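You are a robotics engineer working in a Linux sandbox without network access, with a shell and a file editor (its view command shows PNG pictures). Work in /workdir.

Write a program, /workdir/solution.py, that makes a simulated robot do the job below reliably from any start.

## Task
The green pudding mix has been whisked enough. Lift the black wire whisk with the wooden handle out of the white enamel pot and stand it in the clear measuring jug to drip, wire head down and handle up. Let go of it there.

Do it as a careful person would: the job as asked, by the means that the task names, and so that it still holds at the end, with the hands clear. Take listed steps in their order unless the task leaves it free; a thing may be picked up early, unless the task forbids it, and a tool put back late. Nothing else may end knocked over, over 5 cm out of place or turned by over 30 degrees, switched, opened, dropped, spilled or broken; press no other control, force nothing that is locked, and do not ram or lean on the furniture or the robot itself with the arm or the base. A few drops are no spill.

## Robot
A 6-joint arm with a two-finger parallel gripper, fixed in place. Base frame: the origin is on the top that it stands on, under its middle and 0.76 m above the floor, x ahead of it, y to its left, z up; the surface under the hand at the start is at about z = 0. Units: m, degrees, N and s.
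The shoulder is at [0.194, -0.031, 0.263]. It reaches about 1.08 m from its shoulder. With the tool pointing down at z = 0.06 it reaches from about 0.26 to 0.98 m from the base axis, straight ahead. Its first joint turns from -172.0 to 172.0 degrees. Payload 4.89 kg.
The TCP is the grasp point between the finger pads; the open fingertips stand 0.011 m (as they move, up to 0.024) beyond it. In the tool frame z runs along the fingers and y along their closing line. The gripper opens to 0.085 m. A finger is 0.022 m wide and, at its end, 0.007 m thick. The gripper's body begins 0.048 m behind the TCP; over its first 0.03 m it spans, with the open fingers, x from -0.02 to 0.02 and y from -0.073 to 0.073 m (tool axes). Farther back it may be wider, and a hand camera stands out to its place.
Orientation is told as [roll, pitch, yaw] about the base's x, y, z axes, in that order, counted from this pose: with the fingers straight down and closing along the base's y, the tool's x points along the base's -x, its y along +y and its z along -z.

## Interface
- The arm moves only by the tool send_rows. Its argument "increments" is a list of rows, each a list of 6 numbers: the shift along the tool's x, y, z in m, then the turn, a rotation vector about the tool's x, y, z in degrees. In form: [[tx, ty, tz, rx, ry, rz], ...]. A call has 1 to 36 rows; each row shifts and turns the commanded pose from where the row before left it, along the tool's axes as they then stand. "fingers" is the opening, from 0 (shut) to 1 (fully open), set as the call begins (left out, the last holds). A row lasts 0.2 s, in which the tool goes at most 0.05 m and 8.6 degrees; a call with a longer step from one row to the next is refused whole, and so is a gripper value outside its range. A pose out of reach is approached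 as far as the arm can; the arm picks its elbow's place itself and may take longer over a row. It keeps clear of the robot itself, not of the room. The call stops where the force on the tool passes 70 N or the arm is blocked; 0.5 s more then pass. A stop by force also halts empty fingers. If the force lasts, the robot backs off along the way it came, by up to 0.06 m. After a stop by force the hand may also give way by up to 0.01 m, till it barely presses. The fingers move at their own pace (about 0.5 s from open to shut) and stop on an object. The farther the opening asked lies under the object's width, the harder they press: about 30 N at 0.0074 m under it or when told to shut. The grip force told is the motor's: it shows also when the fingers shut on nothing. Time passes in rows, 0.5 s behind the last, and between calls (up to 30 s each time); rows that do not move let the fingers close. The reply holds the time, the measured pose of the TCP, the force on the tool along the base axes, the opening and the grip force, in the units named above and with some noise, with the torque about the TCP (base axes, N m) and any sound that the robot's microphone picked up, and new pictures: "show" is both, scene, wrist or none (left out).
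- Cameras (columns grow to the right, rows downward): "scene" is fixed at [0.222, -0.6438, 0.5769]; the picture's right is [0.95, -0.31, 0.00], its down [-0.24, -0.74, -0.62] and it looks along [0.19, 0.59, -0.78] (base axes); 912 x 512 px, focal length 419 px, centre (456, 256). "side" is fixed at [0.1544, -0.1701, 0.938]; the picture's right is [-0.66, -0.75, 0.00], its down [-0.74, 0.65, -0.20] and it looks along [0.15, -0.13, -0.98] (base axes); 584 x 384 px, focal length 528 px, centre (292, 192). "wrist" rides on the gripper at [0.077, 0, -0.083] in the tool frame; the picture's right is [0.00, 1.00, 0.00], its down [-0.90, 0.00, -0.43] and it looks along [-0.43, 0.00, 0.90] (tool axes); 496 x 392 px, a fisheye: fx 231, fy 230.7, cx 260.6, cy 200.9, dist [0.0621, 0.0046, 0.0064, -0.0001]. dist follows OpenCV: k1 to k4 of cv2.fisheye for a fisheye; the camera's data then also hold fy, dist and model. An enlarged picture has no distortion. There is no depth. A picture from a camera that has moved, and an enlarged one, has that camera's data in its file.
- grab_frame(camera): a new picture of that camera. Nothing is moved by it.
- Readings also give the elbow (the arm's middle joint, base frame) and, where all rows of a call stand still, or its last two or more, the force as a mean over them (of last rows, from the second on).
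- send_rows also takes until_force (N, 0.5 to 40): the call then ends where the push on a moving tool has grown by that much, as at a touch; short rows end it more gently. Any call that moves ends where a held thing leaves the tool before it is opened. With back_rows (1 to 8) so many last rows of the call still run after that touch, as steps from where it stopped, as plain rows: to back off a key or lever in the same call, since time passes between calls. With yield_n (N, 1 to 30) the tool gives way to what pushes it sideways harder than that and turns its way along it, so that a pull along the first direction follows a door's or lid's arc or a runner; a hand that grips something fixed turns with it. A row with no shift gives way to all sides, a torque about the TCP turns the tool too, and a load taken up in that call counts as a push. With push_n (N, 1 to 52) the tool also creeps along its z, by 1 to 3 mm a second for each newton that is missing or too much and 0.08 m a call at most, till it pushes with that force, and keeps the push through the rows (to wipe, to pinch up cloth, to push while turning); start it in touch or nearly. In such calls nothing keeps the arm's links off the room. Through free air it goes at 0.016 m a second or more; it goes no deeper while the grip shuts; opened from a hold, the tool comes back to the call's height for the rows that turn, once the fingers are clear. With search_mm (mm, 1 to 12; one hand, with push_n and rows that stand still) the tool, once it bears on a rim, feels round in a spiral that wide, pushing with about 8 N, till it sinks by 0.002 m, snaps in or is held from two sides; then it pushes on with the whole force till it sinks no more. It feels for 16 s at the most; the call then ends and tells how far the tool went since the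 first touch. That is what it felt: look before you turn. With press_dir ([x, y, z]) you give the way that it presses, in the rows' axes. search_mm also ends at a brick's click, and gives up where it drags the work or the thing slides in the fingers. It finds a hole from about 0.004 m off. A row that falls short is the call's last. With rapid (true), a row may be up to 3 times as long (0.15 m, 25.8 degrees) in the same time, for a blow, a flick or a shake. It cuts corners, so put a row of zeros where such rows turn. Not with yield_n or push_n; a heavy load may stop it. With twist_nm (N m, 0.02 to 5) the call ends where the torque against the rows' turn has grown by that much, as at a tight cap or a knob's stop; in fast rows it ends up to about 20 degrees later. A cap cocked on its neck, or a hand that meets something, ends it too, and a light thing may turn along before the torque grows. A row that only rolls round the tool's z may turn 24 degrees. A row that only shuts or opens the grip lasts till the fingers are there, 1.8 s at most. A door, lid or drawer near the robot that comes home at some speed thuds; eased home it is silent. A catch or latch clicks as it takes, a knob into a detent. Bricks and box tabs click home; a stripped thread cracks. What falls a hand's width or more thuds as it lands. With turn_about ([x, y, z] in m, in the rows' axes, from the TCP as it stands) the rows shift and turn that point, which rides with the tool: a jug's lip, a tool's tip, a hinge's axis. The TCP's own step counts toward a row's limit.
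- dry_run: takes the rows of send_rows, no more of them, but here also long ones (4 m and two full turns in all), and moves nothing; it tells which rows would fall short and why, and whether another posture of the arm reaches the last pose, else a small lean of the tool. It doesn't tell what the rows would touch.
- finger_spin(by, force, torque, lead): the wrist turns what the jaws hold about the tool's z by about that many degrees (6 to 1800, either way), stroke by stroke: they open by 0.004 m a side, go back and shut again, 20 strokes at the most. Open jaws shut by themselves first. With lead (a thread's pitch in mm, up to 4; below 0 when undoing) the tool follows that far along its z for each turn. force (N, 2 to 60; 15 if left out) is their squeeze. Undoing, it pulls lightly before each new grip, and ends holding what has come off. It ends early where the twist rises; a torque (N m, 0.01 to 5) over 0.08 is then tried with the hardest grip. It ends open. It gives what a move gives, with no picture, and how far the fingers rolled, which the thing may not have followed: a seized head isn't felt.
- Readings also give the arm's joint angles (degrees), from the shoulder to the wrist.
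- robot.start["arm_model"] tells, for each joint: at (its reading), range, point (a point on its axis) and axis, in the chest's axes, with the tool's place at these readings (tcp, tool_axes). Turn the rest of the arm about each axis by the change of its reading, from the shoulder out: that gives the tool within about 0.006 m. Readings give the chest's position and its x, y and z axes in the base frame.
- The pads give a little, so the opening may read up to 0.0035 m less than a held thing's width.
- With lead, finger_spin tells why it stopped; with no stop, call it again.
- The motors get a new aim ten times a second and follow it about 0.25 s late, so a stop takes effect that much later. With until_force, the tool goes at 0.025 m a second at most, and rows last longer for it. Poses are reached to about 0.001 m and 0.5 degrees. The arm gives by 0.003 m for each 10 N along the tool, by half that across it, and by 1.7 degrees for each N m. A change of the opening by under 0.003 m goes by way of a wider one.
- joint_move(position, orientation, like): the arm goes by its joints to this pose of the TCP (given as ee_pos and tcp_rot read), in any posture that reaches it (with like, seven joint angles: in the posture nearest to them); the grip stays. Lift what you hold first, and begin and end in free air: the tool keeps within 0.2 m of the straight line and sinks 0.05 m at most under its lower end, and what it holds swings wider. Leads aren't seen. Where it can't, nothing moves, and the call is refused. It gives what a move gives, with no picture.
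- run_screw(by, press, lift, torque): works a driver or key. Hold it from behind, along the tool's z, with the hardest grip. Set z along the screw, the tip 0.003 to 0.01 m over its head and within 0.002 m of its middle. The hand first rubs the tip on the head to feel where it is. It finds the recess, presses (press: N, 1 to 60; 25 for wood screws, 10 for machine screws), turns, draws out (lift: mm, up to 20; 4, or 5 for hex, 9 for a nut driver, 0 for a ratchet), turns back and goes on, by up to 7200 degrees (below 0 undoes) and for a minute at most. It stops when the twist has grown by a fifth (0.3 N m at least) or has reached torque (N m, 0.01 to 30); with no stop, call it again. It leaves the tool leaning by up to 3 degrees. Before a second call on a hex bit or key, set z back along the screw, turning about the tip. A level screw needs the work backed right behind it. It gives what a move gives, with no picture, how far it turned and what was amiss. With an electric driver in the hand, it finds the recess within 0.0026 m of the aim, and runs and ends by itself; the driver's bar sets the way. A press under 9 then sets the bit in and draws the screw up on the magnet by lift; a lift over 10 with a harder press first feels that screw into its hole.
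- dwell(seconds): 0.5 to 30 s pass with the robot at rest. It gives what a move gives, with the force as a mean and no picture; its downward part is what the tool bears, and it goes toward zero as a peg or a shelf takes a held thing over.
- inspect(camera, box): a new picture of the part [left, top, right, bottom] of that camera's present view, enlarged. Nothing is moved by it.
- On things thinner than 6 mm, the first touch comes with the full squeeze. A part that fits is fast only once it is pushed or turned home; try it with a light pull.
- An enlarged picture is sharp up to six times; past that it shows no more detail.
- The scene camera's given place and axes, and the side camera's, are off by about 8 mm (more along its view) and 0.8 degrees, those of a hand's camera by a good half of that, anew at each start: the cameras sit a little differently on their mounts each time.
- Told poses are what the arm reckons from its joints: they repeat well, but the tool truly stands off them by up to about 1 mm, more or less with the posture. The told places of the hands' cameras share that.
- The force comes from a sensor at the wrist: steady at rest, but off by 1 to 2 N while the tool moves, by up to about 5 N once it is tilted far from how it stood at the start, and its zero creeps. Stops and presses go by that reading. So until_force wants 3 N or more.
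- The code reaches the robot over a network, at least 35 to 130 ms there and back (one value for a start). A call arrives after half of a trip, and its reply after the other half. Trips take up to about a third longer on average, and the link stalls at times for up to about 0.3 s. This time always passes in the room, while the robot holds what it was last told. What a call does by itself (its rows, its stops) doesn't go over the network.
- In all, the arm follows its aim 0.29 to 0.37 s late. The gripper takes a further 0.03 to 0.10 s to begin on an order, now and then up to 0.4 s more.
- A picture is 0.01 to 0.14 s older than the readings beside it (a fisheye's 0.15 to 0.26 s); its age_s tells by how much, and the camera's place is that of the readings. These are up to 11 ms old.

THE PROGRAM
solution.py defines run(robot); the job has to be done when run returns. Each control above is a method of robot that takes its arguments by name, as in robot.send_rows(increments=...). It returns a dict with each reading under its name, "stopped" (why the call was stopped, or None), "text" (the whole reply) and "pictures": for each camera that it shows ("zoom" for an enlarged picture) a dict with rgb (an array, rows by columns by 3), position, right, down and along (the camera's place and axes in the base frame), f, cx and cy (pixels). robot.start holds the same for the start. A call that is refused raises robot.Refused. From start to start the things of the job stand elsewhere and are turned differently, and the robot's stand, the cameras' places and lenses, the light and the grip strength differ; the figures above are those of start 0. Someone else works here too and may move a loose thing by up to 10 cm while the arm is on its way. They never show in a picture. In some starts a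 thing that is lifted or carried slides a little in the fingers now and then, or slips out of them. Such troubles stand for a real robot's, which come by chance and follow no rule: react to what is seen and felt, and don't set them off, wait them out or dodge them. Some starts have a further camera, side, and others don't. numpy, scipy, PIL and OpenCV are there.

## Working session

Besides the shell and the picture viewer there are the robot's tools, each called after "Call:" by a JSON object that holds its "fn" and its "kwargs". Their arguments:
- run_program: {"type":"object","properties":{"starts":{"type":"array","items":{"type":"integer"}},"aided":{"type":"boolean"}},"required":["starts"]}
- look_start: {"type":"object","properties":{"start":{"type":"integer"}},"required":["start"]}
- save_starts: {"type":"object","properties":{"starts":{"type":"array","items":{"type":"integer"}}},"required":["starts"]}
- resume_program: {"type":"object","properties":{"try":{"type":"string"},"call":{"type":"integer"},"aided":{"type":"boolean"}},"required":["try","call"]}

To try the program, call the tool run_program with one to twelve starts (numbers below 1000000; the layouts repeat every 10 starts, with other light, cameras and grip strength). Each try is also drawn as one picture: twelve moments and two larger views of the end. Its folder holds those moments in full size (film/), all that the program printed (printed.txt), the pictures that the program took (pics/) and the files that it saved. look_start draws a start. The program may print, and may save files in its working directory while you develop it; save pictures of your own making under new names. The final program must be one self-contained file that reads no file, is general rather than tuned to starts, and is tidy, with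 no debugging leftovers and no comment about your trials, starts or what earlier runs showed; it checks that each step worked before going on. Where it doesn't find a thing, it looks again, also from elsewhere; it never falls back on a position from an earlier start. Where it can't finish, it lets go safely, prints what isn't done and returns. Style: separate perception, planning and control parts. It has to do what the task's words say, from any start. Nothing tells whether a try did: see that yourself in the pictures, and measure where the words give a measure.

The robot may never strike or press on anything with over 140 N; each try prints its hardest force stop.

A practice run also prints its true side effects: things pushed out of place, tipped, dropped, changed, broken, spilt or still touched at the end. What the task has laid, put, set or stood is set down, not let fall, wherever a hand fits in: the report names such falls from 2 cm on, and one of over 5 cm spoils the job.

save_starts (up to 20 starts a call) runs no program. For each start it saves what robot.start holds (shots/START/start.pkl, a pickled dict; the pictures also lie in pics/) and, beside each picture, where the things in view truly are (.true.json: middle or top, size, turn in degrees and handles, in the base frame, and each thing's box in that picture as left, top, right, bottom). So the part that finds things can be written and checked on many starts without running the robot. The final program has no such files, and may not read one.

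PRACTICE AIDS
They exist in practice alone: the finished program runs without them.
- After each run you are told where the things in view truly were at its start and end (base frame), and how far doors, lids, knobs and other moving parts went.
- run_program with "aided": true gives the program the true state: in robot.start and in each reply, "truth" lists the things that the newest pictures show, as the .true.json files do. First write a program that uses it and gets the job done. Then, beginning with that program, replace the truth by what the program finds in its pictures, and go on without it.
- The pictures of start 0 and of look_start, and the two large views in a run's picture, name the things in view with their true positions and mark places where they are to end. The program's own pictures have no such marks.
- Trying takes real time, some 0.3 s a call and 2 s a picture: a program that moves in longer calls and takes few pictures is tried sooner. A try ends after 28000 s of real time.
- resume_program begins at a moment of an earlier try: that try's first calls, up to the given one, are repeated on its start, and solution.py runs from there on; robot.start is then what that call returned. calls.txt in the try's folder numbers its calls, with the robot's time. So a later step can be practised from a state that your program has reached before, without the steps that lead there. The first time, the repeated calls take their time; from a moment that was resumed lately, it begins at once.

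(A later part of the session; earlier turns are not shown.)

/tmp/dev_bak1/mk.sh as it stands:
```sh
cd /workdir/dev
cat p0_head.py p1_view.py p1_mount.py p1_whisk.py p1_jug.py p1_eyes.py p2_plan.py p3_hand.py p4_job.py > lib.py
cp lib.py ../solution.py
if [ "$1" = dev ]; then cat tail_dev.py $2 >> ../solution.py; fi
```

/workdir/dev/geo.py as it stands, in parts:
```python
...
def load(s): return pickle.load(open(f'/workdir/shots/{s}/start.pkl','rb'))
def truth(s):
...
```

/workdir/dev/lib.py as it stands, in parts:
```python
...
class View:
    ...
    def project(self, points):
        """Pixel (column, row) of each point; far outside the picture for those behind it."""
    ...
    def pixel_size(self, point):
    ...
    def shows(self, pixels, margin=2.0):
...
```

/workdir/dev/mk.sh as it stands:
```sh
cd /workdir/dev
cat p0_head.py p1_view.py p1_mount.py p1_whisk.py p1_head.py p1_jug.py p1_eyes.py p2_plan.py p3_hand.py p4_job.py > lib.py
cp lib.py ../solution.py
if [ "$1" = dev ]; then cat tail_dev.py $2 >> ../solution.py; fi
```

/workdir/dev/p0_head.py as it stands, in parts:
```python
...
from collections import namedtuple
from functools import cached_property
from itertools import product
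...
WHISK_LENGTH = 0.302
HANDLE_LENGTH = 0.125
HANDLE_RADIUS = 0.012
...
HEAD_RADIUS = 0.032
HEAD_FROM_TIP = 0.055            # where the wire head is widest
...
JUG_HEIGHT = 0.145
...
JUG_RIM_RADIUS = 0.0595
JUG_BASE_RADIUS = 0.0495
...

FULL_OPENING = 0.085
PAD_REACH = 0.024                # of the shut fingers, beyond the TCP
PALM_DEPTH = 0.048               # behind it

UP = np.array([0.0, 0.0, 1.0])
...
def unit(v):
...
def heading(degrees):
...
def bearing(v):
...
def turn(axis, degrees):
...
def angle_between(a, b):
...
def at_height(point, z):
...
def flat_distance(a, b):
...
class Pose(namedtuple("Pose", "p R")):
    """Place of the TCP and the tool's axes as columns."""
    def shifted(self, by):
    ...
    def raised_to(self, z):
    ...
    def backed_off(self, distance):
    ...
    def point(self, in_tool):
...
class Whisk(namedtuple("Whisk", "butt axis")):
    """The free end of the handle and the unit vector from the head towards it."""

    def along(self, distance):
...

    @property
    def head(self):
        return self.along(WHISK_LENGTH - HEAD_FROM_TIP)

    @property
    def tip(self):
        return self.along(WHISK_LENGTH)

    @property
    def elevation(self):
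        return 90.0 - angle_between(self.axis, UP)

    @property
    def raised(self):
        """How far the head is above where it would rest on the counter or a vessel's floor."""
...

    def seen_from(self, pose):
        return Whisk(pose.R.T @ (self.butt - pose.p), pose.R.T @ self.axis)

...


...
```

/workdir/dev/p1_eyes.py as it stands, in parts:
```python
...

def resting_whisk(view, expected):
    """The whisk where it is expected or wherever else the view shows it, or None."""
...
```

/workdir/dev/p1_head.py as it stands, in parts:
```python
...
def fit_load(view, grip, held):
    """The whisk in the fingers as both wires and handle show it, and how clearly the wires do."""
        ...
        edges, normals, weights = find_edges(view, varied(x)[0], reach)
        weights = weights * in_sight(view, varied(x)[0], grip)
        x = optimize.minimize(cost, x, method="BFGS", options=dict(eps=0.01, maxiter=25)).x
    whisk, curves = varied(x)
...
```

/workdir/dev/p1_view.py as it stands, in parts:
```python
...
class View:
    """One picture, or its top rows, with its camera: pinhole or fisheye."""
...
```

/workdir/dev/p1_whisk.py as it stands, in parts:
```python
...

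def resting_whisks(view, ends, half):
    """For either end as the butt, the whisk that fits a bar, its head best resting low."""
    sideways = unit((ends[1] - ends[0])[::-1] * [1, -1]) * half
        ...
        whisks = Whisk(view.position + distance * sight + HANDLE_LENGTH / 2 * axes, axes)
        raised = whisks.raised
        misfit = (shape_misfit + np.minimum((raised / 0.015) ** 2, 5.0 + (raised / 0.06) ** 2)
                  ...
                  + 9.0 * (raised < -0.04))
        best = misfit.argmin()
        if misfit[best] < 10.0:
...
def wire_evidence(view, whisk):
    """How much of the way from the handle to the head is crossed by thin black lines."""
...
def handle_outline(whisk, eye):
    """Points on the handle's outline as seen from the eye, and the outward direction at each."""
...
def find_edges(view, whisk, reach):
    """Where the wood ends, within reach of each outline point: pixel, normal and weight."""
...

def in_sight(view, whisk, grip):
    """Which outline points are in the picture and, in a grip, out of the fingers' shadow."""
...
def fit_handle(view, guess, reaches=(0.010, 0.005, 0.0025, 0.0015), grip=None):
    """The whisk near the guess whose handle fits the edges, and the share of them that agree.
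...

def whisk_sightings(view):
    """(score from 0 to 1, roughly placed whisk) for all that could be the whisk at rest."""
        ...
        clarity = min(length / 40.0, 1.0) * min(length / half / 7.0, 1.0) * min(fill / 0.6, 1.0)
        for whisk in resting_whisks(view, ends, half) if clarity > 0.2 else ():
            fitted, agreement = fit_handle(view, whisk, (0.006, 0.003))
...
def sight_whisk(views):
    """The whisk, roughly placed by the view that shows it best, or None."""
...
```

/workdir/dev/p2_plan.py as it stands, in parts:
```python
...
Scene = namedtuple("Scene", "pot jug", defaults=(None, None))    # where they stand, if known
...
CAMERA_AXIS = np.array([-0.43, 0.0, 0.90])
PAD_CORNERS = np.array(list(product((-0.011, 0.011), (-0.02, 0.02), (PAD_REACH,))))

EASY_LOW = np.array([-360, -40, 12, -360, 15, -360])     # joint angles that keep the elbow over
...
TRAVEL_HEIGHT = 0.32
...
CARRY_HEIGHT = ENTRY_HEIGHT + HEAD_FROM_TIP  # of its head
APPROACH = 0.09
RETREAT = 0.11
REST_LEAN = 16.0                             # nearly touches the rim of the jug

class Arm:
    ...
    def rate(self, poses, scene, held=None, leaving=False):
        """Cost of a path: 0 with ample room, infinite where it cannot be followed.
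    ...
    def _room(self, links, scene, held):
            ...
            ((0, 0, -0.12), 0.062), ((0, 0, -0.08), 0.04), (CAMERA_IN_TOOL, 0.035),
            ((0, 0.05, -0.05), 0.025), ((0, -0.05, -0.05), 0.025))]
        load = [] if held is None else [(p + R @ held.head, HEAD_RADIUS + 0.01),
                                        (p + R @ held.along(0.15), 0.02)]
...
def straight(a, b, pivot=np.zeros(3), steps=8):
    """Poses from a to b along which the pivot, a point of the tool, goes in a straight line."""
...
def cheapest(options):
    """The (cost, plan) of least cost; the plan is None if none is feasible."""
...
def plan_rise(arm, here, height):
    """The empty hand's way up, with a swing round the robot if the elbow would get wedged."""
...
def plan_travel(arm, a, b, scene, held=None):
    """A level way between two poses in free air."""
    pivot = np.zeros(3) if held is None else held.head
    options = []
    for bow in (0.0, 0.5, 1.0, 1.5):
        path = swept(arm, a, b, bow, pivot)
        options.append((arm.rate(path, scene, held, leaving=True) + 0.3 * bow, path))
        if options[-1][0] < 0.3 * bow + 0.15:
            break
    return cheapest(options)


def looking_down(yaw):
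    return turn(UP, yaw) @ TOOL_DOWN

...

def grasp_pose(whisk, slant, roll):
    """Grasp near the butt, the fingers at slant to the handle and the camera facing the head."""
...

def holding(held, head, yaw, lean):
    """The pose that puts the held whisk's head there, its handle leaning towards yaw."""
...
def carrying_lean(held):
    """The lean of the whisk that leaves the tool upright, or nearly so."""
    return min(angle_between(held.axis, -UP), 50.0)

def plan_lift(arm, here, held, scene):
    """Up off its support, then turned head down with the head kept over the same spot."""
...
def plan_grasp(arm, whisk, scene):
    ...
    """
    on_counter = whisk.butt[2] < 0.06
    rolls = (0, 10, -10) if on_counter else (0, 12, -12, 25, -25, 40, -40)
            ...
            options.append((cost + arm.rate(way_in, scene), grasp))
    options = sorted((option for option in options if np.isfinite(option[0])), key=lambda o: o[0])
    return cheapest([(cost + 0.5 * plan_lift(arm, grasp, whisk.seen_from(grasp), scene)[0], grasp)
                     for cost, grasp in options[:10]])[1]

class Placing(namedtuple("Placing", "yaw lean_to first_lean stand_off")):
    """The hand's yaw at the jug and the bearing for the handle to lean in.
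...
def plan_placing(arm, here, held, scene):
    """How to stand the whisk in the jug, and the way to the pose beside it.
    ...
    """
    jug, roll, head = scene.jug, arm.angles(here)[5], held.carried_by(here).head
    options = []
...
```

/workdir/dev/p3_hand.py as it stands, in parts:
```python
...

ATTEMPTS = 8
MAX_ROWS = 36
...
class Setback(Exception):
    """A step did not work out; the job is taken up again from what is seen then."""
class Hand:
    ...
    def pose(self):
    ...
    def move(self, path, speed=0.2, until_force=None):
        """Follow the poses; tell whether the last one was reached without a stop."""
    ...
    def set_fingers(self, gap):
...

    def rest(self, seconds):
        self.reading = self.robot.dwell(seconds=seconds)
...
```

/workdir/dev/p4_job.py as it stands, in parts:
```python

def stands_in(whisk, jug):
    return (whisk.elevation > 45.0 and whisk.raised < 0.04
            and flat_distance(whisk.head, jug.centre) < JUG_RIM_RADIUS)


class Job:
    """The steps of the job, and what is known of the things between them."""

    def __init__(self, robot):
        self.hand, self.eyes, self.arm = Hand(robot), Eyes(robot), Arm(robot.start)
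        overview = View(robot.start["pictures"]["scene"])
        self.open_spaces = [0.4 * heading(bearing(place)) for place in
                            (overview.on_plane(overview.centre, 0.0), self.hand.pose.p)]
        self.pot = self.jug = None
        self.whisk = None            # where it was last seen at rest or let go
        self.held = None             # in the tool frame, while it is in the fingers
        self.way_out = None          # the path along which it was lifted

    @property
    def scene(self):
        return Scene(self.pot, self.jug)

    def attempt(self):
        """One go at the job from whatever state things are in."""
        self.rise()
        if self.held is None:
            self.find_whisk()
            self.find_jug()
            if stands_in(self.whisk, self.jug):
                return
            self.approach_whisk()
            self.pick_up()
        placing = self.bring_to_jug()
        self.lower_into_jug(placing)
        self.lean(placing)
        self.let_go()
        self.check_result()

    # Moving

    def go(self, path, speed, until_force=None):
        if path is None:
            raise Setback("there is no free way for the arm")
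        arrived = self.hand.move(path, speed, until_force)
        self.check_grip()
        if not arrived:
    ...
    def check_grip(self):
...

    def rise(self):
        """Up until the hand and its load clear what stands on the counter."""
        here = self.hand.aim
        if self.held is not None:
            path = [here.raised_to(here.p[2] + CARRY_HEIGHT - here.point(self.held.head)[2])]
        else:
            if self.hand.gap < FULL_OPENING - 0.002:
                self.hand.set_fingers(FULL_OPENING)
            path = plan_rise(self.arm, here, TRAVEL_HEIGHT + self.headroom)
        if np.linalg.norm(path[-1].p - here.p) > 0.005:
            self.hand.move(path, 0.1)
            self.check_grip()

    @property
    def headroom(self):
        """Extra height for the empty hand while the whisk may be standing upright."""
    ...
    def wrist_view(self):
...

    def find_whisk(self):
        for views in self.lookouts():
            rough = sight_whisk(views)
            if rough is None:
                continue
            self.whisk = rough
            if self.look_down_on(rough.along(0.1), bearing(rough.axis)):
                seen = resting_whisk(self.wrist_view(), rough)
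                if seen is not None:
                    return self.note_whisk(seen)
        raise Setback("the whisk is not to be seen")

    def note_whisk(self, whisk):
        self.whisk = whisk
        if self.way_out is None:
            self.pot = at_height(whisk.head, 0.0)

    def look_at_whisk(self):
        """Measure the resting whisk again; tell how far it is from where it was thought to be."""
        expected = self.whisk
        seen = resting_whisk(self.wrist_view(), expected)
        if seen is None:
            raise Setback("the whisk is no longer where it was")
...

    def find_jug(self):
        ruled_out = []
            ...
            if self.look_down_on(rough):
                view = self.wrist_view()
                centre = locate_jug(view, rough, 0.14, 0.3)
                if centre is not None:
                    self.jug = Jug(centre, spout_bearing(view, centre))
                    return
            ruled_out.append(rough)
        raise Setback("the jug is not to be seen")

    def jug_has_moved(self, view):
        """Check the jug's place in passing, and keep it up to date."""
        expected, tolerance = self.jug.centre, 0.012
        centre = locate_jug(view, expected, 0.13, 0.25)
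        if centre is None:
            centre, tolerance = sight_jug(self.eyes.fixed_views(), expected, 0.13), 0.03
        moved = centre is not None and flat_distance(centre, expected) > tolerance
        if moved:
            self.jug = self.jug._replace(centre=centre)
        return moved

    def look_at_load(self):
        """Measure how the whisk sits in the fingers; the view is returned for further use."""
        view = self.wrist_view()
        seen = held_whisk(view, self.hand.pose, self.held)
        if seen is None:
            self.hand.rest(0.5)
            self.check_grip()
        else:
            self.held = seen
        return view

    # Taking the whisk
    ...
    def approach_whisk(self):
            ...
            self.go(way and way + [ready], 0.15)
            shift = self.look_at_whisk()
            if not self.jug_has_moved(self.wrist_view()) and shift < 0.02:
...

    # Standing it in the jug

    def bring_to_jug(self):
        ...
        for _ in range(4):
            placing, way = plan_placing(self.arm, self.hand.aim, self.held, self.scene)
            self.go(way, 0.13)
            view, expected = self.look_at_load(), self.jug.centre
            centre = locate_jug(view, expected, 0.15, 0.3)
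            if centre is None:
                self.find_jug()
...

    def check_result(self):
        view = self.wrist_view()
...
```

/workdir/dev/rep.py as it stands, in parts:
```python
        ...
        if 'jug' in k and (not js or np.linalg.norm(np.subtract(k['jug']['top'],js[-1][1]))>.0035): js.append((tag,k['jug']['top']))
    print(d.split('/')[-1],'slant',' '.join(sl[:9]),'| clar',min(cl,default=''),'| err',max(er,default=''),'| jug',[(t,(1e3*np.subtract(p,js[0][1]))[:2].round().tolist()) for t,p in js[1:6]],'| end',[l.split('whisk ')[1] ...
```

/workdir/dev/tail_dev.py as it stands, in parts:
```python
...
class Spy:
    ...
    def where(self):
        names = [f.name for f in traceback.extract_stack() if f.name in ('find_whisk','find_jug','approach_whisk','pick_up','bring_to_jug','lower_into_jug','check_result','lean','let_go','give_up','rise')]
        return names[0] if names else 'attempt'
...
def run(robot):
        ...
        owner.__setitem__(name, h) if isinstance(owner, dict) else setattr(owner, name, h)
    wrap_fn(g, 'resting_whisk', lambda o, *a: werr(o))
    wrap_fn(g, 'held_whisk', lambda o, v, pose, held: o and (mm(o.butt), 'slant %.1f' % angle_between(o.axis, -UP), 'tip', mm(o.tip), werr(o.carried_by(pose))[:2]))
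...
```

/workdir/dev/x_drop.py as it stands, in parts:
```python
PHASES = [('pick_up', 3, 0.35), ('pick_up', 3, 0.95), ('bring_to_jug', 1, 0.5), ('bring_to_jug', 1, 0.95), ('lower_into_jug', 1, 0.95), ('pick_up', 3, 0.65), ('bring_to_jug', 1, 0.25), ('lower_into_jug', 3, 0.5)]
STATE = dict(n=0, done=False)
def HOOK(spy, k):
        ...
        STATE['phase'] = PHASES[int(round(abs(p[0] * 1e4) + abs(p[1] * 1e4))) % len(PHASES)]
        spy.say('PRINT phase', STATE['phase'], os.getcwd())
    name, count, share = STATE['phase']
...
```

```bash
cd /workdir/dev; mkdir -p bak1; cp p*.py bak1/; python3 - <<'E'
def sub(f,a,b):
    s=open(f).read(); assert s.count(a)==1,(f,a,s.count(a)); open(f,'w').write(s.replace(a,b))
def between(f,a,b,new):
    s=open(f).read(); i=s.index(a); j=s.index(b,i) if b else len(s); open(f,'w').write(s[:i]+new+s[j:])

# geometry
between('p0_head.py','    @property\n    def raised','    def seen_from','''    @property
    def slant(self):
        """For a whisk in the tool frame: the angle between it and the fingers."""
        return angle_between(self.axis, -UP)

    @property
    def hovering(self):
        """How far it is above resting, with head or butt, on the counter or a vessel's floor."""
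        return np.minimum(self.head[..., 2] - HEAD_RADIUS - 0.025 * np.maximum(self.axis[..., 2], 0.0),
                          self.butt[..., 2] - HANDLE_RADIUS)

''')
sub('p0_head.py','FULL_OPENING = 0.085\n','FULL_OPENING = 0.085\nGRASP_OPENING = 0.052\n')

# perception
sub('p1_whisk.py','the whisk that fits a bar, its head best resting low.','the whisk that fits a bar and best rests on something.')
between('p1_whisk.py','        raised = whisks.raised','        best = misfit','''        hovering = whisks.hovering
        misfit = (shape_misfit + np.minimum((hovering / 0.015) ** 2, 5.0 + (hovering / 0.06) ** 2)
                  + 9.0 * (hovering < -0.04) + 2.0 * (axes[:, 2] < -0.2))
''')
between('p1_whisk.py','def in_sight(','def whisk_sightings','''def fit_handle(view, guess, reaches=(0.010, 0.005, 0.0025, 0.0015)):
    """The resting whisk near the guess whose handle fits the edges, and the share that agree."""
    middle = guess.along(HANDLE_LENGTH / 2)
    sideways = unit(np.cross(guess.axis, middle - view.position))
    frame = np.array([np.cross(sideways, guess.axis), sideways, guess.axis])
    play = np.array([0.05, 0.05, 0.05, 0.5, 0.5])

    def varied(x):
        axis = unit(guess.axis + x[3:] @ frame[:2])
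        return Whisk(middle + x[:3] @ frame + HANDLE_LENGTH / 2 * axis, axis)

    def outline(x):
        return view.project(handle_outline(varied(x), view.position)[0])

    def errors(x):
        return np.sum((outline(x) - edges) * normals, axis=1)

    def residuals(x):
        return np.r_[slack * np.arcsinh(errors(x) / slack) * weights, x / play,
                     3.0 * np.arcsinh(varied(x).hovering / 0.005)]

    x = np.zeros(5)
    for reach in reaches:
        shown = view.shows(outline(x), 5.0)
        edges, normals, weights = find_edges(view, varied(x), reach)
        weights, slack = weights * shown, max(0.4, 0.1 * reach / view.pixel_size(middle))
        x = optimize.least_squares(residuals, x, x_scale=0.01, max_nfev=25).x
    tolerance = max(0.7, 0.0008 / view.pixel_size(middle))
    agreeing = (np.abs(errors(x)) < tolerance) & (weights > 0.15)
    return varied(x), agreeing.sum() / max(shown.sum(), 20)


''')
sub('p1_head.py','''        weights = weights * in_sight(view, varied(x)[0], grip)
''','''        points = handle_outline(varied(x)[0], view.position)[0]
        weights *= view.shows(view.project(points), 5.0) & ((points - grip.p) @ grip.R[:, 2] > PAD_REACH)
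''')
between('p1_eyes.py','def resting_whisk(',None,'''def resting_whisks(view, expected):
    """The ways that the whisk may lie, near where it is expected or elsewhere; the best first."""
    guesses = [expected] + [whisk for score, whisk in whisk_sightings(view) if score > 0.25]
    fits = [fit_handle(view, guess) for guess in guesses]
    scores = np.array([agreement * min(wire_evidence(view, whisk), 0.5) for whisk, agreement in fits])
    ranking = np.argsort(-scores - 0.03 * (np.arange(len(fits)) == 0))
    return [fits[i][0] for i in ranking if scores[i] > 0.18]


def held_whisk(view, grip, held):
    """The whisk as it now sits in the fingers, in the tool frame, or None."""
    for swing in (0.0, -40.0):
        R = turn([0, 1, 0], swing)
        whisk, clarity = fit_load(view, grip, Whisk(R @ held.butt, R @ held.axis))
        if clarity > 0.07:
            return whisk.seen_from(grip)
    return None
''')
s=open('p1_whisk.py').read().replace('def resting_whisks(view, ends, half)','def whisks_on_bar(view, ends, half)').replace('in resting_whisks(view, ends, half)','in whisks_on_bar(view, ends, half)'); open('p1_whisk.py','w').write(s)

# planning
sub('p2_plan.py','''PAD_CORNERS = np.array(list(product((-0.011, 0.011), (-0.02, 0.02), (PAD_REACH,))))
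''','''PAD_CORNERS = np.array([(x, side * y, z) for x, side in product((-0.011, 0.011), (-1, 1))
                        for y, z in ((HANDLE_RADIUS + 0.007, PAD_REACH), (GRASP_OPENING / 2 + 0.007, 0.021))])
''')
sub('p2_plan.py','''            ((0, 0.05, -0.05), 0.025), ((0, -0.05, -0.05), 0.025))]
''','''            ((0, 0.04, -0.05), 0.025), ((0, -0.04, -0.05), 0.025),
            ((0, GRASP_OPENING / 2, 0), 0.008), ((0, -GRASP_OPENING / 2, 0), 0.008))]
''')
between('p2_plan.py','def grasp_pose(','def holding(','''def grasp_pose(whisk, slant, roll, from_butt):
    """The fingers at slant to the handle, the camera facing the head; None if they cannot close."""
    over = turn(whisk.axis, roll) @ unit(UP - whisk.axis * whisk.axis[2])
    sine, cosine = np.sin(np.radians(slant)), np.cos(np.radians(slant))
    z = -cosine * whisk.axis - sine * over
    x = -sine * whisk.axis + cosine * over
    room = PALM_DEPTH - 0.011 - HANDLE_RADIUS * sine
    grasp = Pose(whisk.along(min(from_butt, room / max(cosine, 0.1))), np.column_stack([x, np.cross(z, x), z]))
    too_low = 0.003 - min(grasp.point(corner)[2] for corner in PAD_CORNERS)
    return grasp.shifted(max(too_low, 0.0) * UP) if too_low < 0.018 else None


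''')
sub('p2_plan.py','return min(angle_between(held.axis, -UP), 50.0)','return min(held.slant, JUG_SLANT)')
sub('p2_plan.py','''REST_LEAN = 16.0 ''','''JUG_SLANT = 66.0                             # the most with which the whisk can be stood upright
REST_LEAN = 16.0 ''')
between('p2_plan.py','    on_counter = whisk.butt','    options = sorted((option for option in options if np.isfinite(option[0])), key=lambda o: o[0])\n    return cheapest([(cost + 0.5','''    options = []
    for slant, roll, from_butt in product((26, 31, 36, 43, 50, 57, 64, 75, 85, 95, 105),
                                          (0, 12, -12, 25, -25, 40, -40), (0.06, 0.025, 0.09)):
        grasp = grasp_pose(whisk, slant, roll, from_butt)
        tilt = np.inf if grasp is None else angle_between(grasp.R[:, 2], -UP)
        if tilt < 48.0:
            cost = ((slant - 26) / 15.0 + abs(roll) / 60.0 + max(0.0, tilt - 35.0) / 15.0
                    + 25.0 * abs(from_butt - 0.06))
            way_in = straight(grasp.backed_off(APPROACH), grasp, steps=3)
            options.append((cost + arm.rate(way_in, scene), grasp))
''')
sub('p2_plan.py','''class Placing(''','''def plan_put_back(arm, here, held, home, scene):
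    """The way to hold the whisk over where it first rested, and the pose in which it rests there."""
    resting = holding(held, home.head, bearing(home.axis), 90.0 - home.elevation)
    return plan_travel(arm, here, resting.shifted(0.14 * UP), scene, held)[1], resting


class Placing(''')

# control
sub('p3_hand.py','ATTEMPTS = 8','ATTEMPTS = 7')
between('p4_job.py','def stands_in(','class Job','''def stands_in(whisk, jug):
    return (whisk.elevation > 45.0 and whisk.hovering < 0.04
            and flat_distance(whisk.head, jug.centre) < JUG_RIM_RADIUS)


def settled_in(jug, lean_to):
    """The whisk at rest in the jug: its head against one wall, its neck on the rim opposite."""
    head = at_height(jug.centre + (HEAD_RADIUS - JUG_BASE_RADIUS) * heading(lean_to), HEAD_FROM_TIP)
    neck = at_height(jug.centre + (JUG_RIM_RADIUS - 0.02) * heading(lean_to), JUG_HEIGHT + 0.008)
    axis = unit(neck - head)
    return Whisk(head + (WHISK_LENGTH - HEAD_FROM_TIP) * axis, axis)


''')
between('p4_job.py','        self.pot = self.jug = None','    # Moving','''        self.jug = None
        self.whisk = None            # where it was last seen at rest or let go
        self.home = None             # where it lay in the pot when it was first taken
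        self.held = None             # in the tool frame, while it is in the fingers

    @property
    def pot(self):
        whisk = self.home or self.whisk
        return whisk and at_height(whisk.along(0.75 * WHISK_LENGTH), 0.0)

    @property
    def scene(self):
        return Scene(self.pot, self.jug)

    def attempt(self):
        """One go at the job from whatever state things are in."""
        self.rise()
        if self.held is None:
            self.find_whisk()
            self.find_jug()
            if stands_in(self.whisk, self.jug):
                return
            self.approach_whisk()
            self.pick_up()
        placing = self.bring_to_jug()
        self.lower_into_jug(placing)
        self.lean(placing)
        self.let_go()
        self.check_result(placing)
        self.rise()

''')
between('p4_job.py','    def rise(self)','    @property\n    def headroom','''    def rise(self):
        """Up until the hand and its load clear what stands on the counter."""
        here = self.hand.aim
        if self.held is None:
            self.hand.open_to(GRASP_OPENING)
            path = plan_rise(self.arm, here, TRAVEL_HEIGHT + self.headroom)
        else:
            path = [here.raised_to(here.p[2] + CARRY_HEIGHT - here.point(self.held.head)[2])]
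        if np.linalg.norm(path[-1].p - here.p) > 0.005:
            self.hand.move(path, 0.1)
        self.check_grip()
        if self.held is None:
            self.hand.open_to(FULL_OPENING)

''')
sub('p3_hand.py','''    def rest(self''','''    def open_to(self, gap):
        if self.gap < gap - 0.004:
            self.set_fingers(gap)

    def rest(self''')
between('p4_job.py','    def find_whisk','    def find_jug','''    def find_whisk(self):
        for views in self.lookouts():
            rough = sight_whisk(views)
            if rough is None:
                continue
            self.whisk = rough
            if self.look_down_on(rough.along(0.1), bearing(rough.axis)):
                seen = resting_whisks(self.wrist_view(), rough)
                if seen:
                    self.whisk = seen[0]
                    return
        raise Setback("the whisk is not to be seen")

    def look_at_whisk(self, view):
        """Measure the resting whisk again; tell how far its handle is from where it was expected."""
        seen = resting_whisks(view, self.whisk)
        if not seen:
            raise Setback("the whisk is no longer where it was")
        expected, self.whisk = self.whisk, seen[0]
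        return max(np.linalg.norm(self.whisk.along(d) - expected.along(d)) for d in (0.0, 0.08))

''')
between('p4_job.py','            shift = self.look_at_whisk()','    # Standing it in the jug','''            view = self.wrist_view()
            shift = self.look_at_whisk(view)
            if not self.jug_has_moved(view) and shift < 0.02:
                return
        raise Setback("the whisk does not stay put")

    def pick_up(self):
        grasp, expected = self.grasp(), self.whisk
        self.hand.set_fingers(GRASP_OPENING)
        self.go([grasp.backed_off(APPROACH - 0.02)], 0.08)
        self.go([grasp], 0.025, until_force=5.0)
        if self.look_at_whisk(self.wrist_view()) > 0.02:
            raise Setback("the handle is not between the fingers")
        correction = self.whisk.along(0.04) - expected.along(0.04)
        self.go([off_counter(grasp.shifted(correction))], 0.025, until_force=5.0)
        self.hand.set_fingers(0.0)
        self.home, self.held = self.home or self.whisk, self.whisk.seen_from(self.hand.aim)
        self.check_grip()
        self.go(plan_lift(self.arm, self.hand.aim, self.held, self.scene)[1], 0.1)
        if self.held.slant < JUG_SLANT:
            self.look_at_load()

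    def put_back(self):
        """Lay the whisk in the pot as it first lay, and let go."""
        way, resting = plan_put_back(self.arm, self.hand.aim, self.held, self.home, self.scene)
        self.go(way, 0.1)
        self.hand.move([resting], 0.025, until_force=3.0)
        self.let_go()

''')
sub('p4_job.py','''            placing, way = plan_placing(self.arm, self.hand.aim, self.held, self.scene)
''','''            placing, way = plan_placing(self.arm, self.hand.aim, self.held, self.scene)
            if placing is None:
                self.put_back()
                raise Setback("the grip did not suit the jug, so the whisk is back in the pot")
''')
sub('p2_plan.py','''    jug, roll, head = scene.jug''','''    if held.slant > JUG_SLANT:
        return None, None
    jug, roll, head = scene.jug''')
sub('p2_plan.py','''    too_low = 0.003 - min(grasp.point(corner)[2] for corner in PAD_CORNERS)
    return grasp.shifted(max(too_low, 0.0) * UP) if too_low < 0.018 else None
''','''    raised = off_counter(grasp)
    return raised if raised.p[2] < grasp.p[2] + 0.018 else None
''')
sub('p2_plan.py','''def grasp_pose(''','''def off_counter(pose):
    """The pose, raised if need be so that the pads stay clear of the counter."""
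    return pose.raised_to(0.003 - (PAD_CORNERS @ pose.R[2]).min())


def grasp_pose(''')
between('p4_job.py','    def check_result',None,'''    def check_result(self, placing):
        view = self.wrist_view()
        self.jug_has_moved(view)
        seen = resting_whisks(view, settled_in(self.jug, placing.lean_to))
        if not any(stands_in(whisk, self.jug) for whisk in seen):
            raise Setback("the whisk is not seen standing in the jug")

    def give_up(self):
        """Set a held whisk down, in the pot if that can be done, and take the hand away."""
        with suppress(Setback):
            self.rise()
            if self.held is not None:
                self.put_back()
        if self.held is not None:
            self.hand.move([self.hand.aim.shifted(-0.3 * UP)], 0.025, until_force=3.0)
            self.let_go()
        self.rise()


def run(robot):
    job = Job(robot)
    for _ in range(ATTEMPTS):
        try:
            job.attempt()
            print("Done: the whisk stands in the jug, head down, and the hand is clear.")
            return
        except (Setback, robot.Refused) as trouble:
            print(f"Setback: {trouble}.")
    with suppress(robot.Refused):
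        job.give_up()
    print("Not done: the whisk has not been stood in the jug.")
''')
sub('p0_head.py','from functools','from contextlib import suppress\nfrom functools')
sub('tail_dev.py',"wrap_fn(g, 'resting_whisk', lambda o, *a: werr(o))","wrap_fn(g, 'resting_whisks', lambda o, *a: (len(o), o and werr(o[0])))")
sub('tail_dev.py',"'give_up','rise')","'give_up','rise','put_back')")
sub('rep.py',"[l.split('whisk ')[1][5:18] for l in L if 'resting_whisk' in l][-1:]","[l.split('whisks ')[1][5:23] for l in L if 'resting_whisk' in l][-1:]")
E
sh mk.sh dev; cat t_w4.py; cat geo.py | head -30
```

```text
from t_w2 import *
from scipy.interpolate import CubicSpline
np.set_printoptions(suppress=True,linewidth=190,precision=1)
vol,g,zs,h,F,xc=pickle.load(open('/tmp/vol.pkl','rb'))
vs=ndimage.gaussian_filter(vol,(1,1.5,1.5))
seeds=dict(A=(-4.1,-26.6),B=(9.4,-28.1),C=(19.1,-6.3),D=(25,-2.5),E=(31.2,1.9),F=(2.8,22.5),G=(-7.2,29.4),H=(-25.3,13.4),I=(-26.3,3.4),J=(-26.9,-7.5))
def trace(p,k0,k1):
    out={};p=np.array(p)*1e-3;v=np.zeros(2);xx,yy=np.meshgrid(g,g)
    for k in range(k0,k1,np.sign(k1-k0)):
        q=p+v;w=vs[k]-.04*((xx-q[0])**2+(yy-q[1])**2)/1e-6
        i,j=np.unravel_index(w.argmax(),w.shape);n=np.array([g[j],g[i]]);v=.8*v+.2*(n-p);p=n;out[k]=p
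    return out
ST=np.array([.14,.20,.25,.28])
T={}
for n,p in seeds.items():
    t={**trace(p,156,50),**trace(p,156,174)};T[n]=np.array([t[60]*.62,t[90],t[140],t[170]])
crowns=dict(AF=(0,-2,287),BG=(3,0,295),CI=(0,-2,291),DH=(-2,1,294),EJ=(0,2,302))
L0=np.array([np.vstack([np.c_[T[a],ST],np.array(c)*1e-3,np.c_[T[b],ST][::-1]]) for (a,b),c in crowns.items()])
L0[4,:4]=np.array([(10,-5,140),(23.5,-4,200),(31,0,255),(25,7,290)])*1e-3
def curves(L,n=70):
    out=[]
    for l in L:
        s=np.r_[0,np.cumsum(np.linalg.norm(np.diff(l,axis=0),axis=1)**.5)]
        out.append(CubicSpline(s,l,bc_type='natural')(np.linspace(0,s[-1],n)))
    return np.vstack(out)
free=np.ones(L0.shape,bool);free[:,[0,1,2,6,7,8],2]=False
groups=[range(0,18),range(18,22),range(22,26),range(26,38)]
V=[];M=[];Rc=Rotation.from_rotvec(xc[3:6]).as_matrix()
for d in D:
    v=View(d['pic'],d['offset'] if d['cam']=='wrist' else np.zeros(3));val=cv2.GaussianBlur(v.rgb,(0,0),.7).max(2)
    k=int(.008/v.pixel_size(Whisk(*d['held']).carried_by(Pose(*d['pose'])).head))|1
    cl=cv2.morphologyEx(val,cv2.MORPH_CLOSE,cv2.getStructuringElement(cv2.MORPH_ELLIPSE,(k,k)))
    M.append((np.clip((1-(val+5)/(cl+5))/.6,0,1)*np.clip((90-val)/40,0,1)).astype(np.float32));v.p0=v.position.copy();v.a0=v.axes.copy();V.append(v)
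# initial group poses from the truth
def grp0(gr):
    c=np.mean([Pose(*D[i]['pose']).R.T@(np.array(D[i]['truth'][0]['centre'])-D[i]['pose'][0]) for i in gr],0)
    u=np.mean([Pose(*D[i]['pose']).R.T@(heading(D[i]['truth'][0]['yaw'])*np.cos(np.radians(D[i]['truth'][0]['tilt']))+UP*np.sin(np.radians(D[i]['truth'][0]['tilt']))) for i in gr],0)
    return c,unit(u)
c0,u0=grp0(groups[0]);G0=[]
for gr in groups:
    c,u=grp0(gr);R=turn(np.cross(u0,u)+1e-12,angle_between(u0,u));G0.append((c+R@(h.butt-c0),R@F))
def unpack(x):
    L=L0.copy();L[free]+=x[:free.sum()];y=x[free.sum():]
    G=[G0[0]]+[(b+y[6*k:6*k+3],Rotation.from_rotvec(y[6*k+3:6*k+6]).as_matrix()@R) for k,(b,R) in enumerate(G0[1:])]
    cam=y[18:24]+xc[:6];wr=y[24:27]
    for v,d in zip(V,D):
        if d['cam']=='scene': v.position=v.p0+cam[:3];v.axes=v.a0@Rotation.from_rotvec(cam[3:]).as_matrix().T
        else: v.axes=v.a0@Rotation.from_rotvec(d['pose'][1]@wr).as_matrix().T
    return L,G
def proj(x):
    L,G=unpack(x);C=curves(L)
    for gr,(b,R) in zip(groups,G):
        for i in gr:
            p=Pose(*D[i]['pose']);yield i,V[i].project(p.p+(b+C@R.T)@p.R.T)
x=np.zeros(free.sum()+27)
for blur,only in((2.5,1),(1.5,1),(.7,0),(.5,0)):
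    B=[ndimage.gaussian_filter(m,blur*1e-3/v.pixel_size(Whisk(*d['held']).carried_by(Pose(*d['pose'])).head)) for m,v,d in zip(M,V,D)]
    n=free.sum()
    def f(z):
        z=z*1e-3
        if only: z=np.r_[np.zeros(n),z[:18],np.zeros(6),z[18:]]
        r=sum(ndimage.map_coordinates(B[i],(px-.5).T[::-1],order=1).sum() for i,px in proj(z) if i not in(35,36))
        return -r/100+.5*np.sum((z[:n]/.006)**2)*.1+.05*np.sum((z[n:]/.01)**2)
    sel=np.r_[n:n+18,n+24:n+27] if only else np.arange(len(x))
    s=optimize.minimize(f,x[sel]*1e3,method='L-BFGS-B',options=dict(eps=.02,maxiter=50));x[sel]=s.x*1e-3;print(blur,s.fun,1e3*x[n:])
L,G=unpack(x);print((1e3*L).round(1).reshape(5,-1));pickle.dump(L,open('wires.pkl','wb'))
cs=[]
for i,px in proj(x):
    if i in(0,5,8,15,18,21,24,29,31,32,34,37):
        c=px.mean(0);r=np.abs(px-c).max()*1.2;k=240/r
        im=cv2.warpAffine(V[i].rgb[...,::-1].astype(np.uint8),np.array([[k,0,240-k*(c[0]-.5)],[0,k,240-k*(c[1]-.5)]]),(480,480),flags=cv2.INTER_CUBIC)
        for q in (px-c)*k+240: cv2.circle(im,tuple(q.round().astype(int)),1,(0,0,255),-1)
        cs.append(im)
cv2.imwrite('/tmp/a.png',np.vstack([np.hstack(cs[k:k+4]) for k in (0,4,8)]))
import numpy as np,pickle,cv2,json,glob
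def load(s): return pickle.load(open(f'/workdir/shots/{s}/start.pkl','rb'))
def truth(s):
    th={}
    for f in glob.glob(f'/workdir/shots/{s}/pics/*.true.json'):
        for t in json.load(open(f))['things']: th[t['name']]=t
    return th
def ray(p,u,v):
    d=np.array(p['right'])*(u-p['cx'])/p['f']+np.array(p['down'])*(v-p['cy'])/p['f']+np.array(p['along'])
    return d/np.linalg.norm(d)
def hit(p,u,v,z):
    d=ray(p,u,v);o=np.array(p['position']);return o+d*(z-o[2])/d[2]
def tri(obs):
    A=np.zeros((3,3));b=np.zeros(3)
    for p,u,v in obs:
        d=ray(p,u,v);M=np.eye(3)-np.outer(d,d);A+=M;b+=M@np.array(p['position'])
    return np.linalg.solve(A,b)
```

```bash
cd /workdir/dev; (cd bak1; cat p0_head.py p1_view.py p1_mount.py p1_whisk.py p1_head.py p1_jug.py p1_eyes.py p2_plan.py p3_hand.py p4_job.py > ../lib_old.py); cat > t_sight.py <<'E'
import sys,pickle,glob,os,importlib,numpy as np
from geo import truth
L=importlib.import_module(sys.argv[1])
T={}
for s in sorted(int(x) for x in os.listdir('/workdir/shots')):
    th=truth(s)
    for k in ('whisk','jug'):
        if k in th: T.setdefault(s%10,{})[k]=th[k]
S={}
for f in glob.glob('/workdir/shots/*/start.pkl'): S[int(f.split('/')[-2])]=f
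for f in glob.glob('/workdir/runs/*/00_start.pkl'): S[int(f.split('start')[1][:-4])]=f
E=[]
for n in sorted(S):
    d=pickle.load(open(S[n],'rb')); best={}
    for c,p in d['pictures'].items():
        v=L.View(p,rows=360 if c=='wrist' else None)
        best[c]=max([(0,None)]+list(L.whisk_sightings(v)),key=lambda s:s[0])
    row=[]
    for cams in (('scene','wrist','side'),('scene','wrist'),('scene',)):
        sc,w=max([(0.34,None)]+[best[c] for c in cams if c in best],key=lambda s:s[0])
        row.append(9 if w is None else L.flat_distance(w.along(.15),T[n%10]['whisk']['centre']))
    E.append(row)
    if max(row)>.07: print(n,np.round(row,2),{c:round(b[0],2) for c,b in best.items()})
E=np.array(E);print(len(E),'none',(E==9).sum(0),'>.1',((E>.1)&(E<9)).sum(0),'median',np.median(E,0))
E
(python3 t_sight.py lib > o1.txt & python3 t_sight.py lib_old > o2.txt; wait); cat o1.txt; echo; cat o2.txt
```

```text
11 [0.01 0.01 9.  ] {'scene': np.float64(0.25), 'wrist': np.float64(0.54), 'side': np.float64(0.47)}
20 [0. 9. 9.] {'scene': np.float64(0.11), 'wrist': 0, 'side': np.float64(0.67)}
100 [0.01 9.   9.  ] {'scene': np.float64(0.09), 'wrist': np.float64(0.06), 'side': np.float64(0.63)}
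7866 [0.01 9.   9.  ] {'scene': np.float64(0.34), 'wrist': np.float64(0.19), 'side': np.float64(0.55)}
84043 [0.01 0.06 9.  ] {'scene': np.float64(0.18), 'wrist': np.float64(0.42), 'side': np.float64(0.79)}
95 none [0 3 5] >.1 [0 0 0] median [0.00799465 0.0114663  0.01170022]

20 [0. 9. 9.] {'scene': np.float64(0.14), 'wrist': 0, 'side': np.float64(0.67)}
29 [0.03 9.   9.  ] {'scene': np.float64(0.27), 'wrist': np.float64(0.32), 'side': np.float64(0.52)}
100 [0.01 9.   9.  ] {'scene': 0, 'wrist': 0, 'side': np.float64(0.63)}
7866 [0.01 0.09 0.09] {'scene': np.float64(0.4), 'wrist': 0, 'side': np.float64(0.55)}
84043 [0.01 0.06 9.  ] {'scene': np.float64(0.18), 'wrist': np.float64(0.42), 'side': np.float64(0.79)}
95 none [0 3 4] >.1 [0 0 0] median [0.00799465 0.0114663  0.01170022]
```

```bash
cd /workdir/dev; python3 - <<'E'
s=open('x_drop.py').read()
s=s.replace("        spy.say('PRINT phase', STATE['phase'], os.getcwd())","""        number = int(os.getcwd().split('start')[-1])
        if number >= 300: STATE['phase'] = PHASES[number // 10 % 10 % len(PHASES)]
        spy.say('PRINT phase', STATE['phase'])""")
s=s.replace("('pick_up', 3,","('pick_up', 4,")
open('x_drop.py','w').write(s)
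E
sh mk.sh dev x_drop.py
```

```text
(no output)
```

Call:
{"fn": "run_program", "kwargs": {"starts": [200,203,204,208,316,329], "aided": true}}

```text
start 200: the program ran to its end; ended at 157 s after 107 calls; force stops 0; side effects: whisk was dropped, not set down; picture: runs/013_start200/film.png
truly, at the start (base frame, m): whisk middle [0.326, -0.075, 0.083], turned -112.0 degrees; jug top [0.242, -0.437, 0.004], turned -94.0 degrees; measuring jug middle [0.241, -0.452, 0.073], turned -94.0 degrees; kitchen scale middle [0.24, -0.735, 0.009], turned -90.0 degrees; kitchen scale tare button middle [0.154, -0.79, 0.019], slid to -0.0 (shut 0.0, open 0.002); lid middle [0.455, -0.745, 0.194], turned -115.0 degrees; coconut milk bottle middle [0.455, -0.745, 0.099], turned -115.0 degrees; dial middle [0.535, -0.62, 0.048], turned to 0.0 degrees (shut 0.0, open 355.0); kitchen timer middle [0.535, -0.62, 0.017], turned -90.0 degrees
truly, at the end (base frame, m): whisk middle [0.231, -0.352, 0.017], turned -143.0 degrees; jug top [0.242, -0.437, 0.004], turned -94.0 degrees; measuring jug middle [0.241, -0.452, 0.073], turned -94.0 degrees; lid middle [0.455, -0.745, 0.194], turned -115.0 degrees; kitchen scale middle [0.24, -0.735, 0.009], turned -90.0 degrees; coconut milk bottle middle [0.455, -0.745, 0.099], turned -115.0 degrees; kitchen scale tare button middle [0.154, -0.79, 0.019], slid to -0.0 (shut 0.0, open 0.002)
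truly, parts that move: kitchen scale tare button slides from 0 (shut) to 2 (open) mm: -0 at the start, -0 to -0 on the way, -0 at the end; dial turns from 0 (shut) to 355 (open) degrees: 0 at the start, 0 to 0 on the way, 0 at the end; agar box flap turns from 0 (shut) to 150 (open) degrees: -0 at the start, -0 to -0 on the way, -0 at the end; agar box flap turns from 0 (shut) to 150 (open) degrees: -0 at the start, -0 to -0 on the way, -0 at the end; agar box flap turns from 0 (shut) to 150 (open) degrees: 110 at the start, 110 to 110 on the way, 110 at the end; cartridge cover turns from 0 (shut) to 120 (open) degrees: -0 at the start, -0 to -0 on the way, -0 at the end; cartridge lock slides from 0 (shut) to 10 (open) mm: 0 at the start, 0 to 0 on the way, 0 at the end; gas knob turns from 0 (shut) to 170 (open) degrees: 0 at the start, 0 to 0 on the way, 0 at the end
Setback: the whisk is not in the fingers.
Setback: the arm cannot get at the handle.
Setback: the arm cannot get at the handle.
Setback: the arm cannot get at the handle.
Setback: the arm cannot get at the handle.
Setback: the arm cannot get at the handle.
Setback: the arm cannot get at the handle.
Not done: the whisk has not been stood in the jug.

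start 203: the program ran to its end; ended at 102 s after 88 calls; force stops 0; side effects: none; picture: runs/013_start203/film.png
truly, at the start (base frame, m): whisk middle [0.448, 0.013, 0.083], turned -67.0 degrees; jug top [0.577, -0.215, 0.004], turned -131.0 degrees; lid middle [0.484, 0.364, 0.087], turned -33.0 degrees; agar box flap middle [0.563, 0.436, 0.092], turned to 110.0 degrees (shut 0.0, open 150.0); pandan essence bottle middle [0.484, 0.364, 0.045], turned -33.0 degrees; lid middle [0.484, 0.485, 0.064], turned -45.0 degrees; empty agar box middle [0.548, 0.421, 0.038], turned -45.0 degrees; agar box flap middle [0.357, 0.442, 0.075], turned to -0.0 degrees (shut 0.0, open 150.0); yellow pudding cup middle [0.546, 0.263, 0.023], turned -45.0 degrees; lid middle [0.392, 0.548, 0.119], turned -45.0 degrees; salt jar middle [0.484, 0.485, 0.034], turned -45.0 degrees; blue pudding cup middle [0.633, 0.323, 0.023], turned 6.0 degrees; box of agar powder middle [0.359, 0.444, 0.038], turned -45.0 degrees; sugar jar middle [0.392, 0.548, 0.062], turned -45.0 degrees; orange pudding cup middle [0.615, 0.2, 0.023], turned -28.0 degrees; white pudding cup middle [0.697, 0.253, 0.023], turned 23.0 degrees
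truly, at the end (base frame, m): whisk middle [0.379, -0.101, 0.024], turned -32.0 degrees; jug top [0.577, -0.215, 0.004], turned -131.0 degrees; lid middle [0.849, -0.205, 0.194], turned -70.0 degrees; measuring jug middle [0.567, -0.226, 0.073], turned -131.0 degrees; coconut milk bottle middle [0.849, -0.205, 0.099], turned -70.0 degrees; kitchen scale middle [0.69, -0.35, 0.009], turned -45.0 degrees; kitchen scale tare button middle [0.668, -0.449, 0.019], slid to -0.0 (shut 0.0, open 0.002); dial middle [0.817, -0.06, 0.048], turned to 0.0 degrees (shut 0.0, open 355.0); kitchen timer middle [0.817, -0.06, 0.017], turned -45.0 degrees; lid middle [0.859, 0.089, 0.201], turned -45.0 degrees
truly, parts that move: agar box flap turns from 0 (shut) to 150 (open) degrees: 110 at the start, 110 to 110 on the way, 110 at the end; agar box flap turns from 0 (shut) to 150 (open) degrees: -0 at the start, -0 to -0 on the way, -0 at the end; dial turns from 0 (shut) to 355 (open) degrees: 0 at the start, 0 to 0 on the way, 0 at the end; kitchen scale tare button slides from 0 (shut) to 2 (open) mm: -0 at the start, -0 to -0 on the way, -0 at the end
Setback: the whisk is not in the fingers.
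Setback: the arm cannot get at the handle.
Setback: the arm cannot get at the handle.
Setback: the arm cannot get at the handle.
Setback: the arm cannot get at the handle.
Setback: the arm cannot get at the handle.
Setback: the arm cannot get at the handle.
Not done: the whisk has not been stood in the jug.

start 204: the program ran to its end; ended at 248 s after 127 calls; force stops 0; side effects: none; picture: runs/013_start204/film.png
truly, at the start (base frame, m): whisk middle [0.199, -0.579, 0.083], turned 113.0 degrees; jug top [0.079, -0.286, 0.004], turned -8.0 degrees; measuring jug middle [0.094, -0.288, 0.073], turned -8.0 degrees; spoon middle [0.397, -0.522, 0.009], turned 138.0 degrees; enamel pot middle [0.248, -0.634, 0.046], turned 135.0 degrees
truly, at the end (base frame, m): whisk middle [0.067, -0.25, 0.136], turned 93.0 degrees; jug top [0.075, -0.288, 0.004], turned -9.0 degrees; measuring jug middle [0.09, -0.29, 0.073], turned -9.0 degrees
truly, parts that move: agar box flap turns from 0 (shut) to 150 (open) degrees: -0 at the start, -0 to -0 on the way, -0 at the end; kitchen scale tare button slides from 0 (shut) to 2 (open) mm: -0 at the start, -0 to -0 on the way, -0 at the end
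Setback: the whisk is not in the fingers.
Setback: the grip did not suit the jug, so the whisk is back in the pot.
Setback: the grip did not suit the jug, so the whisk is back in the pot.
Done: the whisk stands in the jug, head down, and the hand is clear.

start 208: the program ran to its end; ended at 104 s after 87 calls; force stops 0; side effects: none; picture: runs/013_start208/film.png
truly, at the start (base frame, m): whisk middle [0.499, 0.279, 0.083], turned -157.0 degrees; jug top [0.296, 0.133, 0.004], turned -126.0 degrees; measuring jug middle [0.287, 0.121, 0.073], turned -126.0 degrees; enamel pot middle [0.554, 0.328, 0.046], turned -135.0 degrees; red pudding cup middle [0.625, -0.184, 0.023], turned -101.0 degrees; orange pudding cup middle [0.694, -0.12, 0.023], turned -118.0 degrees; yellow pudding cup middle [0.758, -0.051, 0.023], turned -135.0 degrees; lid middle [0.29, -0.353, 0.194], turned -160.0 degrees; lid middle [0.583, -0.364, 0.201], turned -135.0 degrees
truly, at the end (base frame, m): whisk middle [0.32, 0.227, 0.027], turned -65.0 degrees; jug top [0.295, 0.133, 0.004], turned -126.0 degrees; measuring jug middle [0.286, 0.121, 0.073], turned -126.0 degrees; enamel pot middle [0.554, 0.328, 0.046], turned -135.0 degrees
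Setback: the whisk is not in the fingers.
Setback: the arm cannot get at the handle.
Setback: the arm cannot get at the handle.
Setback: the arm cannot get at the handle.
Setback: the arm cannot get at the handle.
Setback: the arm cannot get at the handle.
Setback: the arm cannot get at the handle.
Not done: the whisk has not been stood in the jug.

start 316: the program ran to its end; ended at 173 s after 97 calls; force stops 0; side effects: none; picture: runs/013_start316/film.png
truly, at the start (base frame, m): whisk middle [0.672, 0.211, 0.083], turned -157.0 degrees; jug top [0.43, 0.007, 0.004], turned 145.0 degrees; measuring jug middle [0.418, 0.015, 0.073], turned 145.0 degrees; orange pudding cup middle [0.694, -0.12, 0.023], turned -118.0 degrees; red pudding cup middle [0.625, -0.184, 0.023], turned -101.0 degrees; yellow pudding cup middle [0.758, -0.051, 0.023], turned -135.0 degrees; enamel pot middle [0.727, 0.26, 0.046], turned -135.0 degrees; lid middle [0.859, 0.011, 0.087], turned -123.0 degrees; lid middle [0.583, -0.364, 0.201], turned -135.0 degrees; dial middle [0.435, -0.322, 0.048], turned to 0.0 degrees (shut 0.0, open 355.0); white pudding cup middle [0.748, -0.202, 0.023], turned -67.0 degrees; pandan essence bottle middle [0.859, 0.011, 0.045], turned -123.0 degrees; spoon middle [0.614, 0.41, 0.009], turned -132.0 degrees; kitchen timer middle [0.435, -0.322, 0.017], turned -135.0 degrees; lid middle [0.29, -0.353, 0.194], turned -160.0 degrees
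truly, at the end (base frame, m): whisk middle [0.393, -0.003, 0.141], turned -165.0 degrees; measuring jug middle [0.419, 0.015, 0.073], turned 145.0 degrees; lid middle [0.29, -0.353, 0.194], turned -160.0 degrees
truly, parts that move: dial turns from 0 (shut) to 355 (open) degrees: 0 at the start, 0 to 0 on the way, 0 at the end; agar box flap turns from 0 (shut) to 150 (open) degrees: -0 at the start, -0 to -0 on the way, -0 at the end; agar box flap turns from 0 (shut) to 150 (open) degrees: -0 at the start, -0 to -0 on the way, -0 at the end; agar box flap turns from 0 (shut) to 150 (open) degrees: 110 at the start, 110 to 110 on the way, 110 at the end
Setback: the whisk is not in the fingers.
Setback: the grip did not suit the jug, so the whisk is back in the pot.
Done: the whisk stands in the jug, head down, and the hand is clear.

start 329: the program ran to its end; ended at 204 s after 109 calls; force stops 0; side effects: none; picture: runs/013_start329/film.png
truly, at the start (base frame, m): whisk middle [0.15, 0.383, 0.083], turned -22.0 degrees; jug top [0.52, 0.192, 0.004], turned -119.0 degrees; measuring jug middle [0.513, 0.179, 0.073], turned -119.0 degrees; kitchen scale middle [0.735, 0.24, 0.009], turned 0.0 degrees; kitchen scale tare button middle [0.79, 0.154, 0.019], slid to -0.0 (shut 0.0, open 0.002)
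truly, at the end (base frame, m): whisk middle [0.555, 0.176, 0.141], turned -30.0 degrees; jug top [0.52, 0.192, 0.004], turned -120.0 degrees; measuring jug middle [0.513, 0.18, 0.073], turned -120.0 degrees; lid middle [0.745, 0.455, 0.194], turned -25.0 degrees
truly, parts that move: kitchen scale tare button slides from 0 (shut) to 2 (open) mm: -0 at the start, -0 to -0 on the way, -0 at the end; agar box flap turns from 0 (shut) to 150 (open) degrees: 110 at the start, -0 to 110 on the way, -0 at the end; dial turns from 0 (shut) to 355 (open) degrees: 0 at the start, 0 to 0 on the way, 0 at the end; agar box flap turns from 0 (shut) to 150 (open) degrees: -0 at the start, -0 to -0 on the way, -0 at the end; agar box flap turns from 0 (shut) to 150 (open) degrees: 110 at the start, 110 to 110 on the way, 110 at the end
Setback: the whisk is not in the fingers.
Setback: the grip did not suit the jug, so the whisk is back in the pot.
Done: the whisk stands in the jug, head down, and the hand is clear.
```

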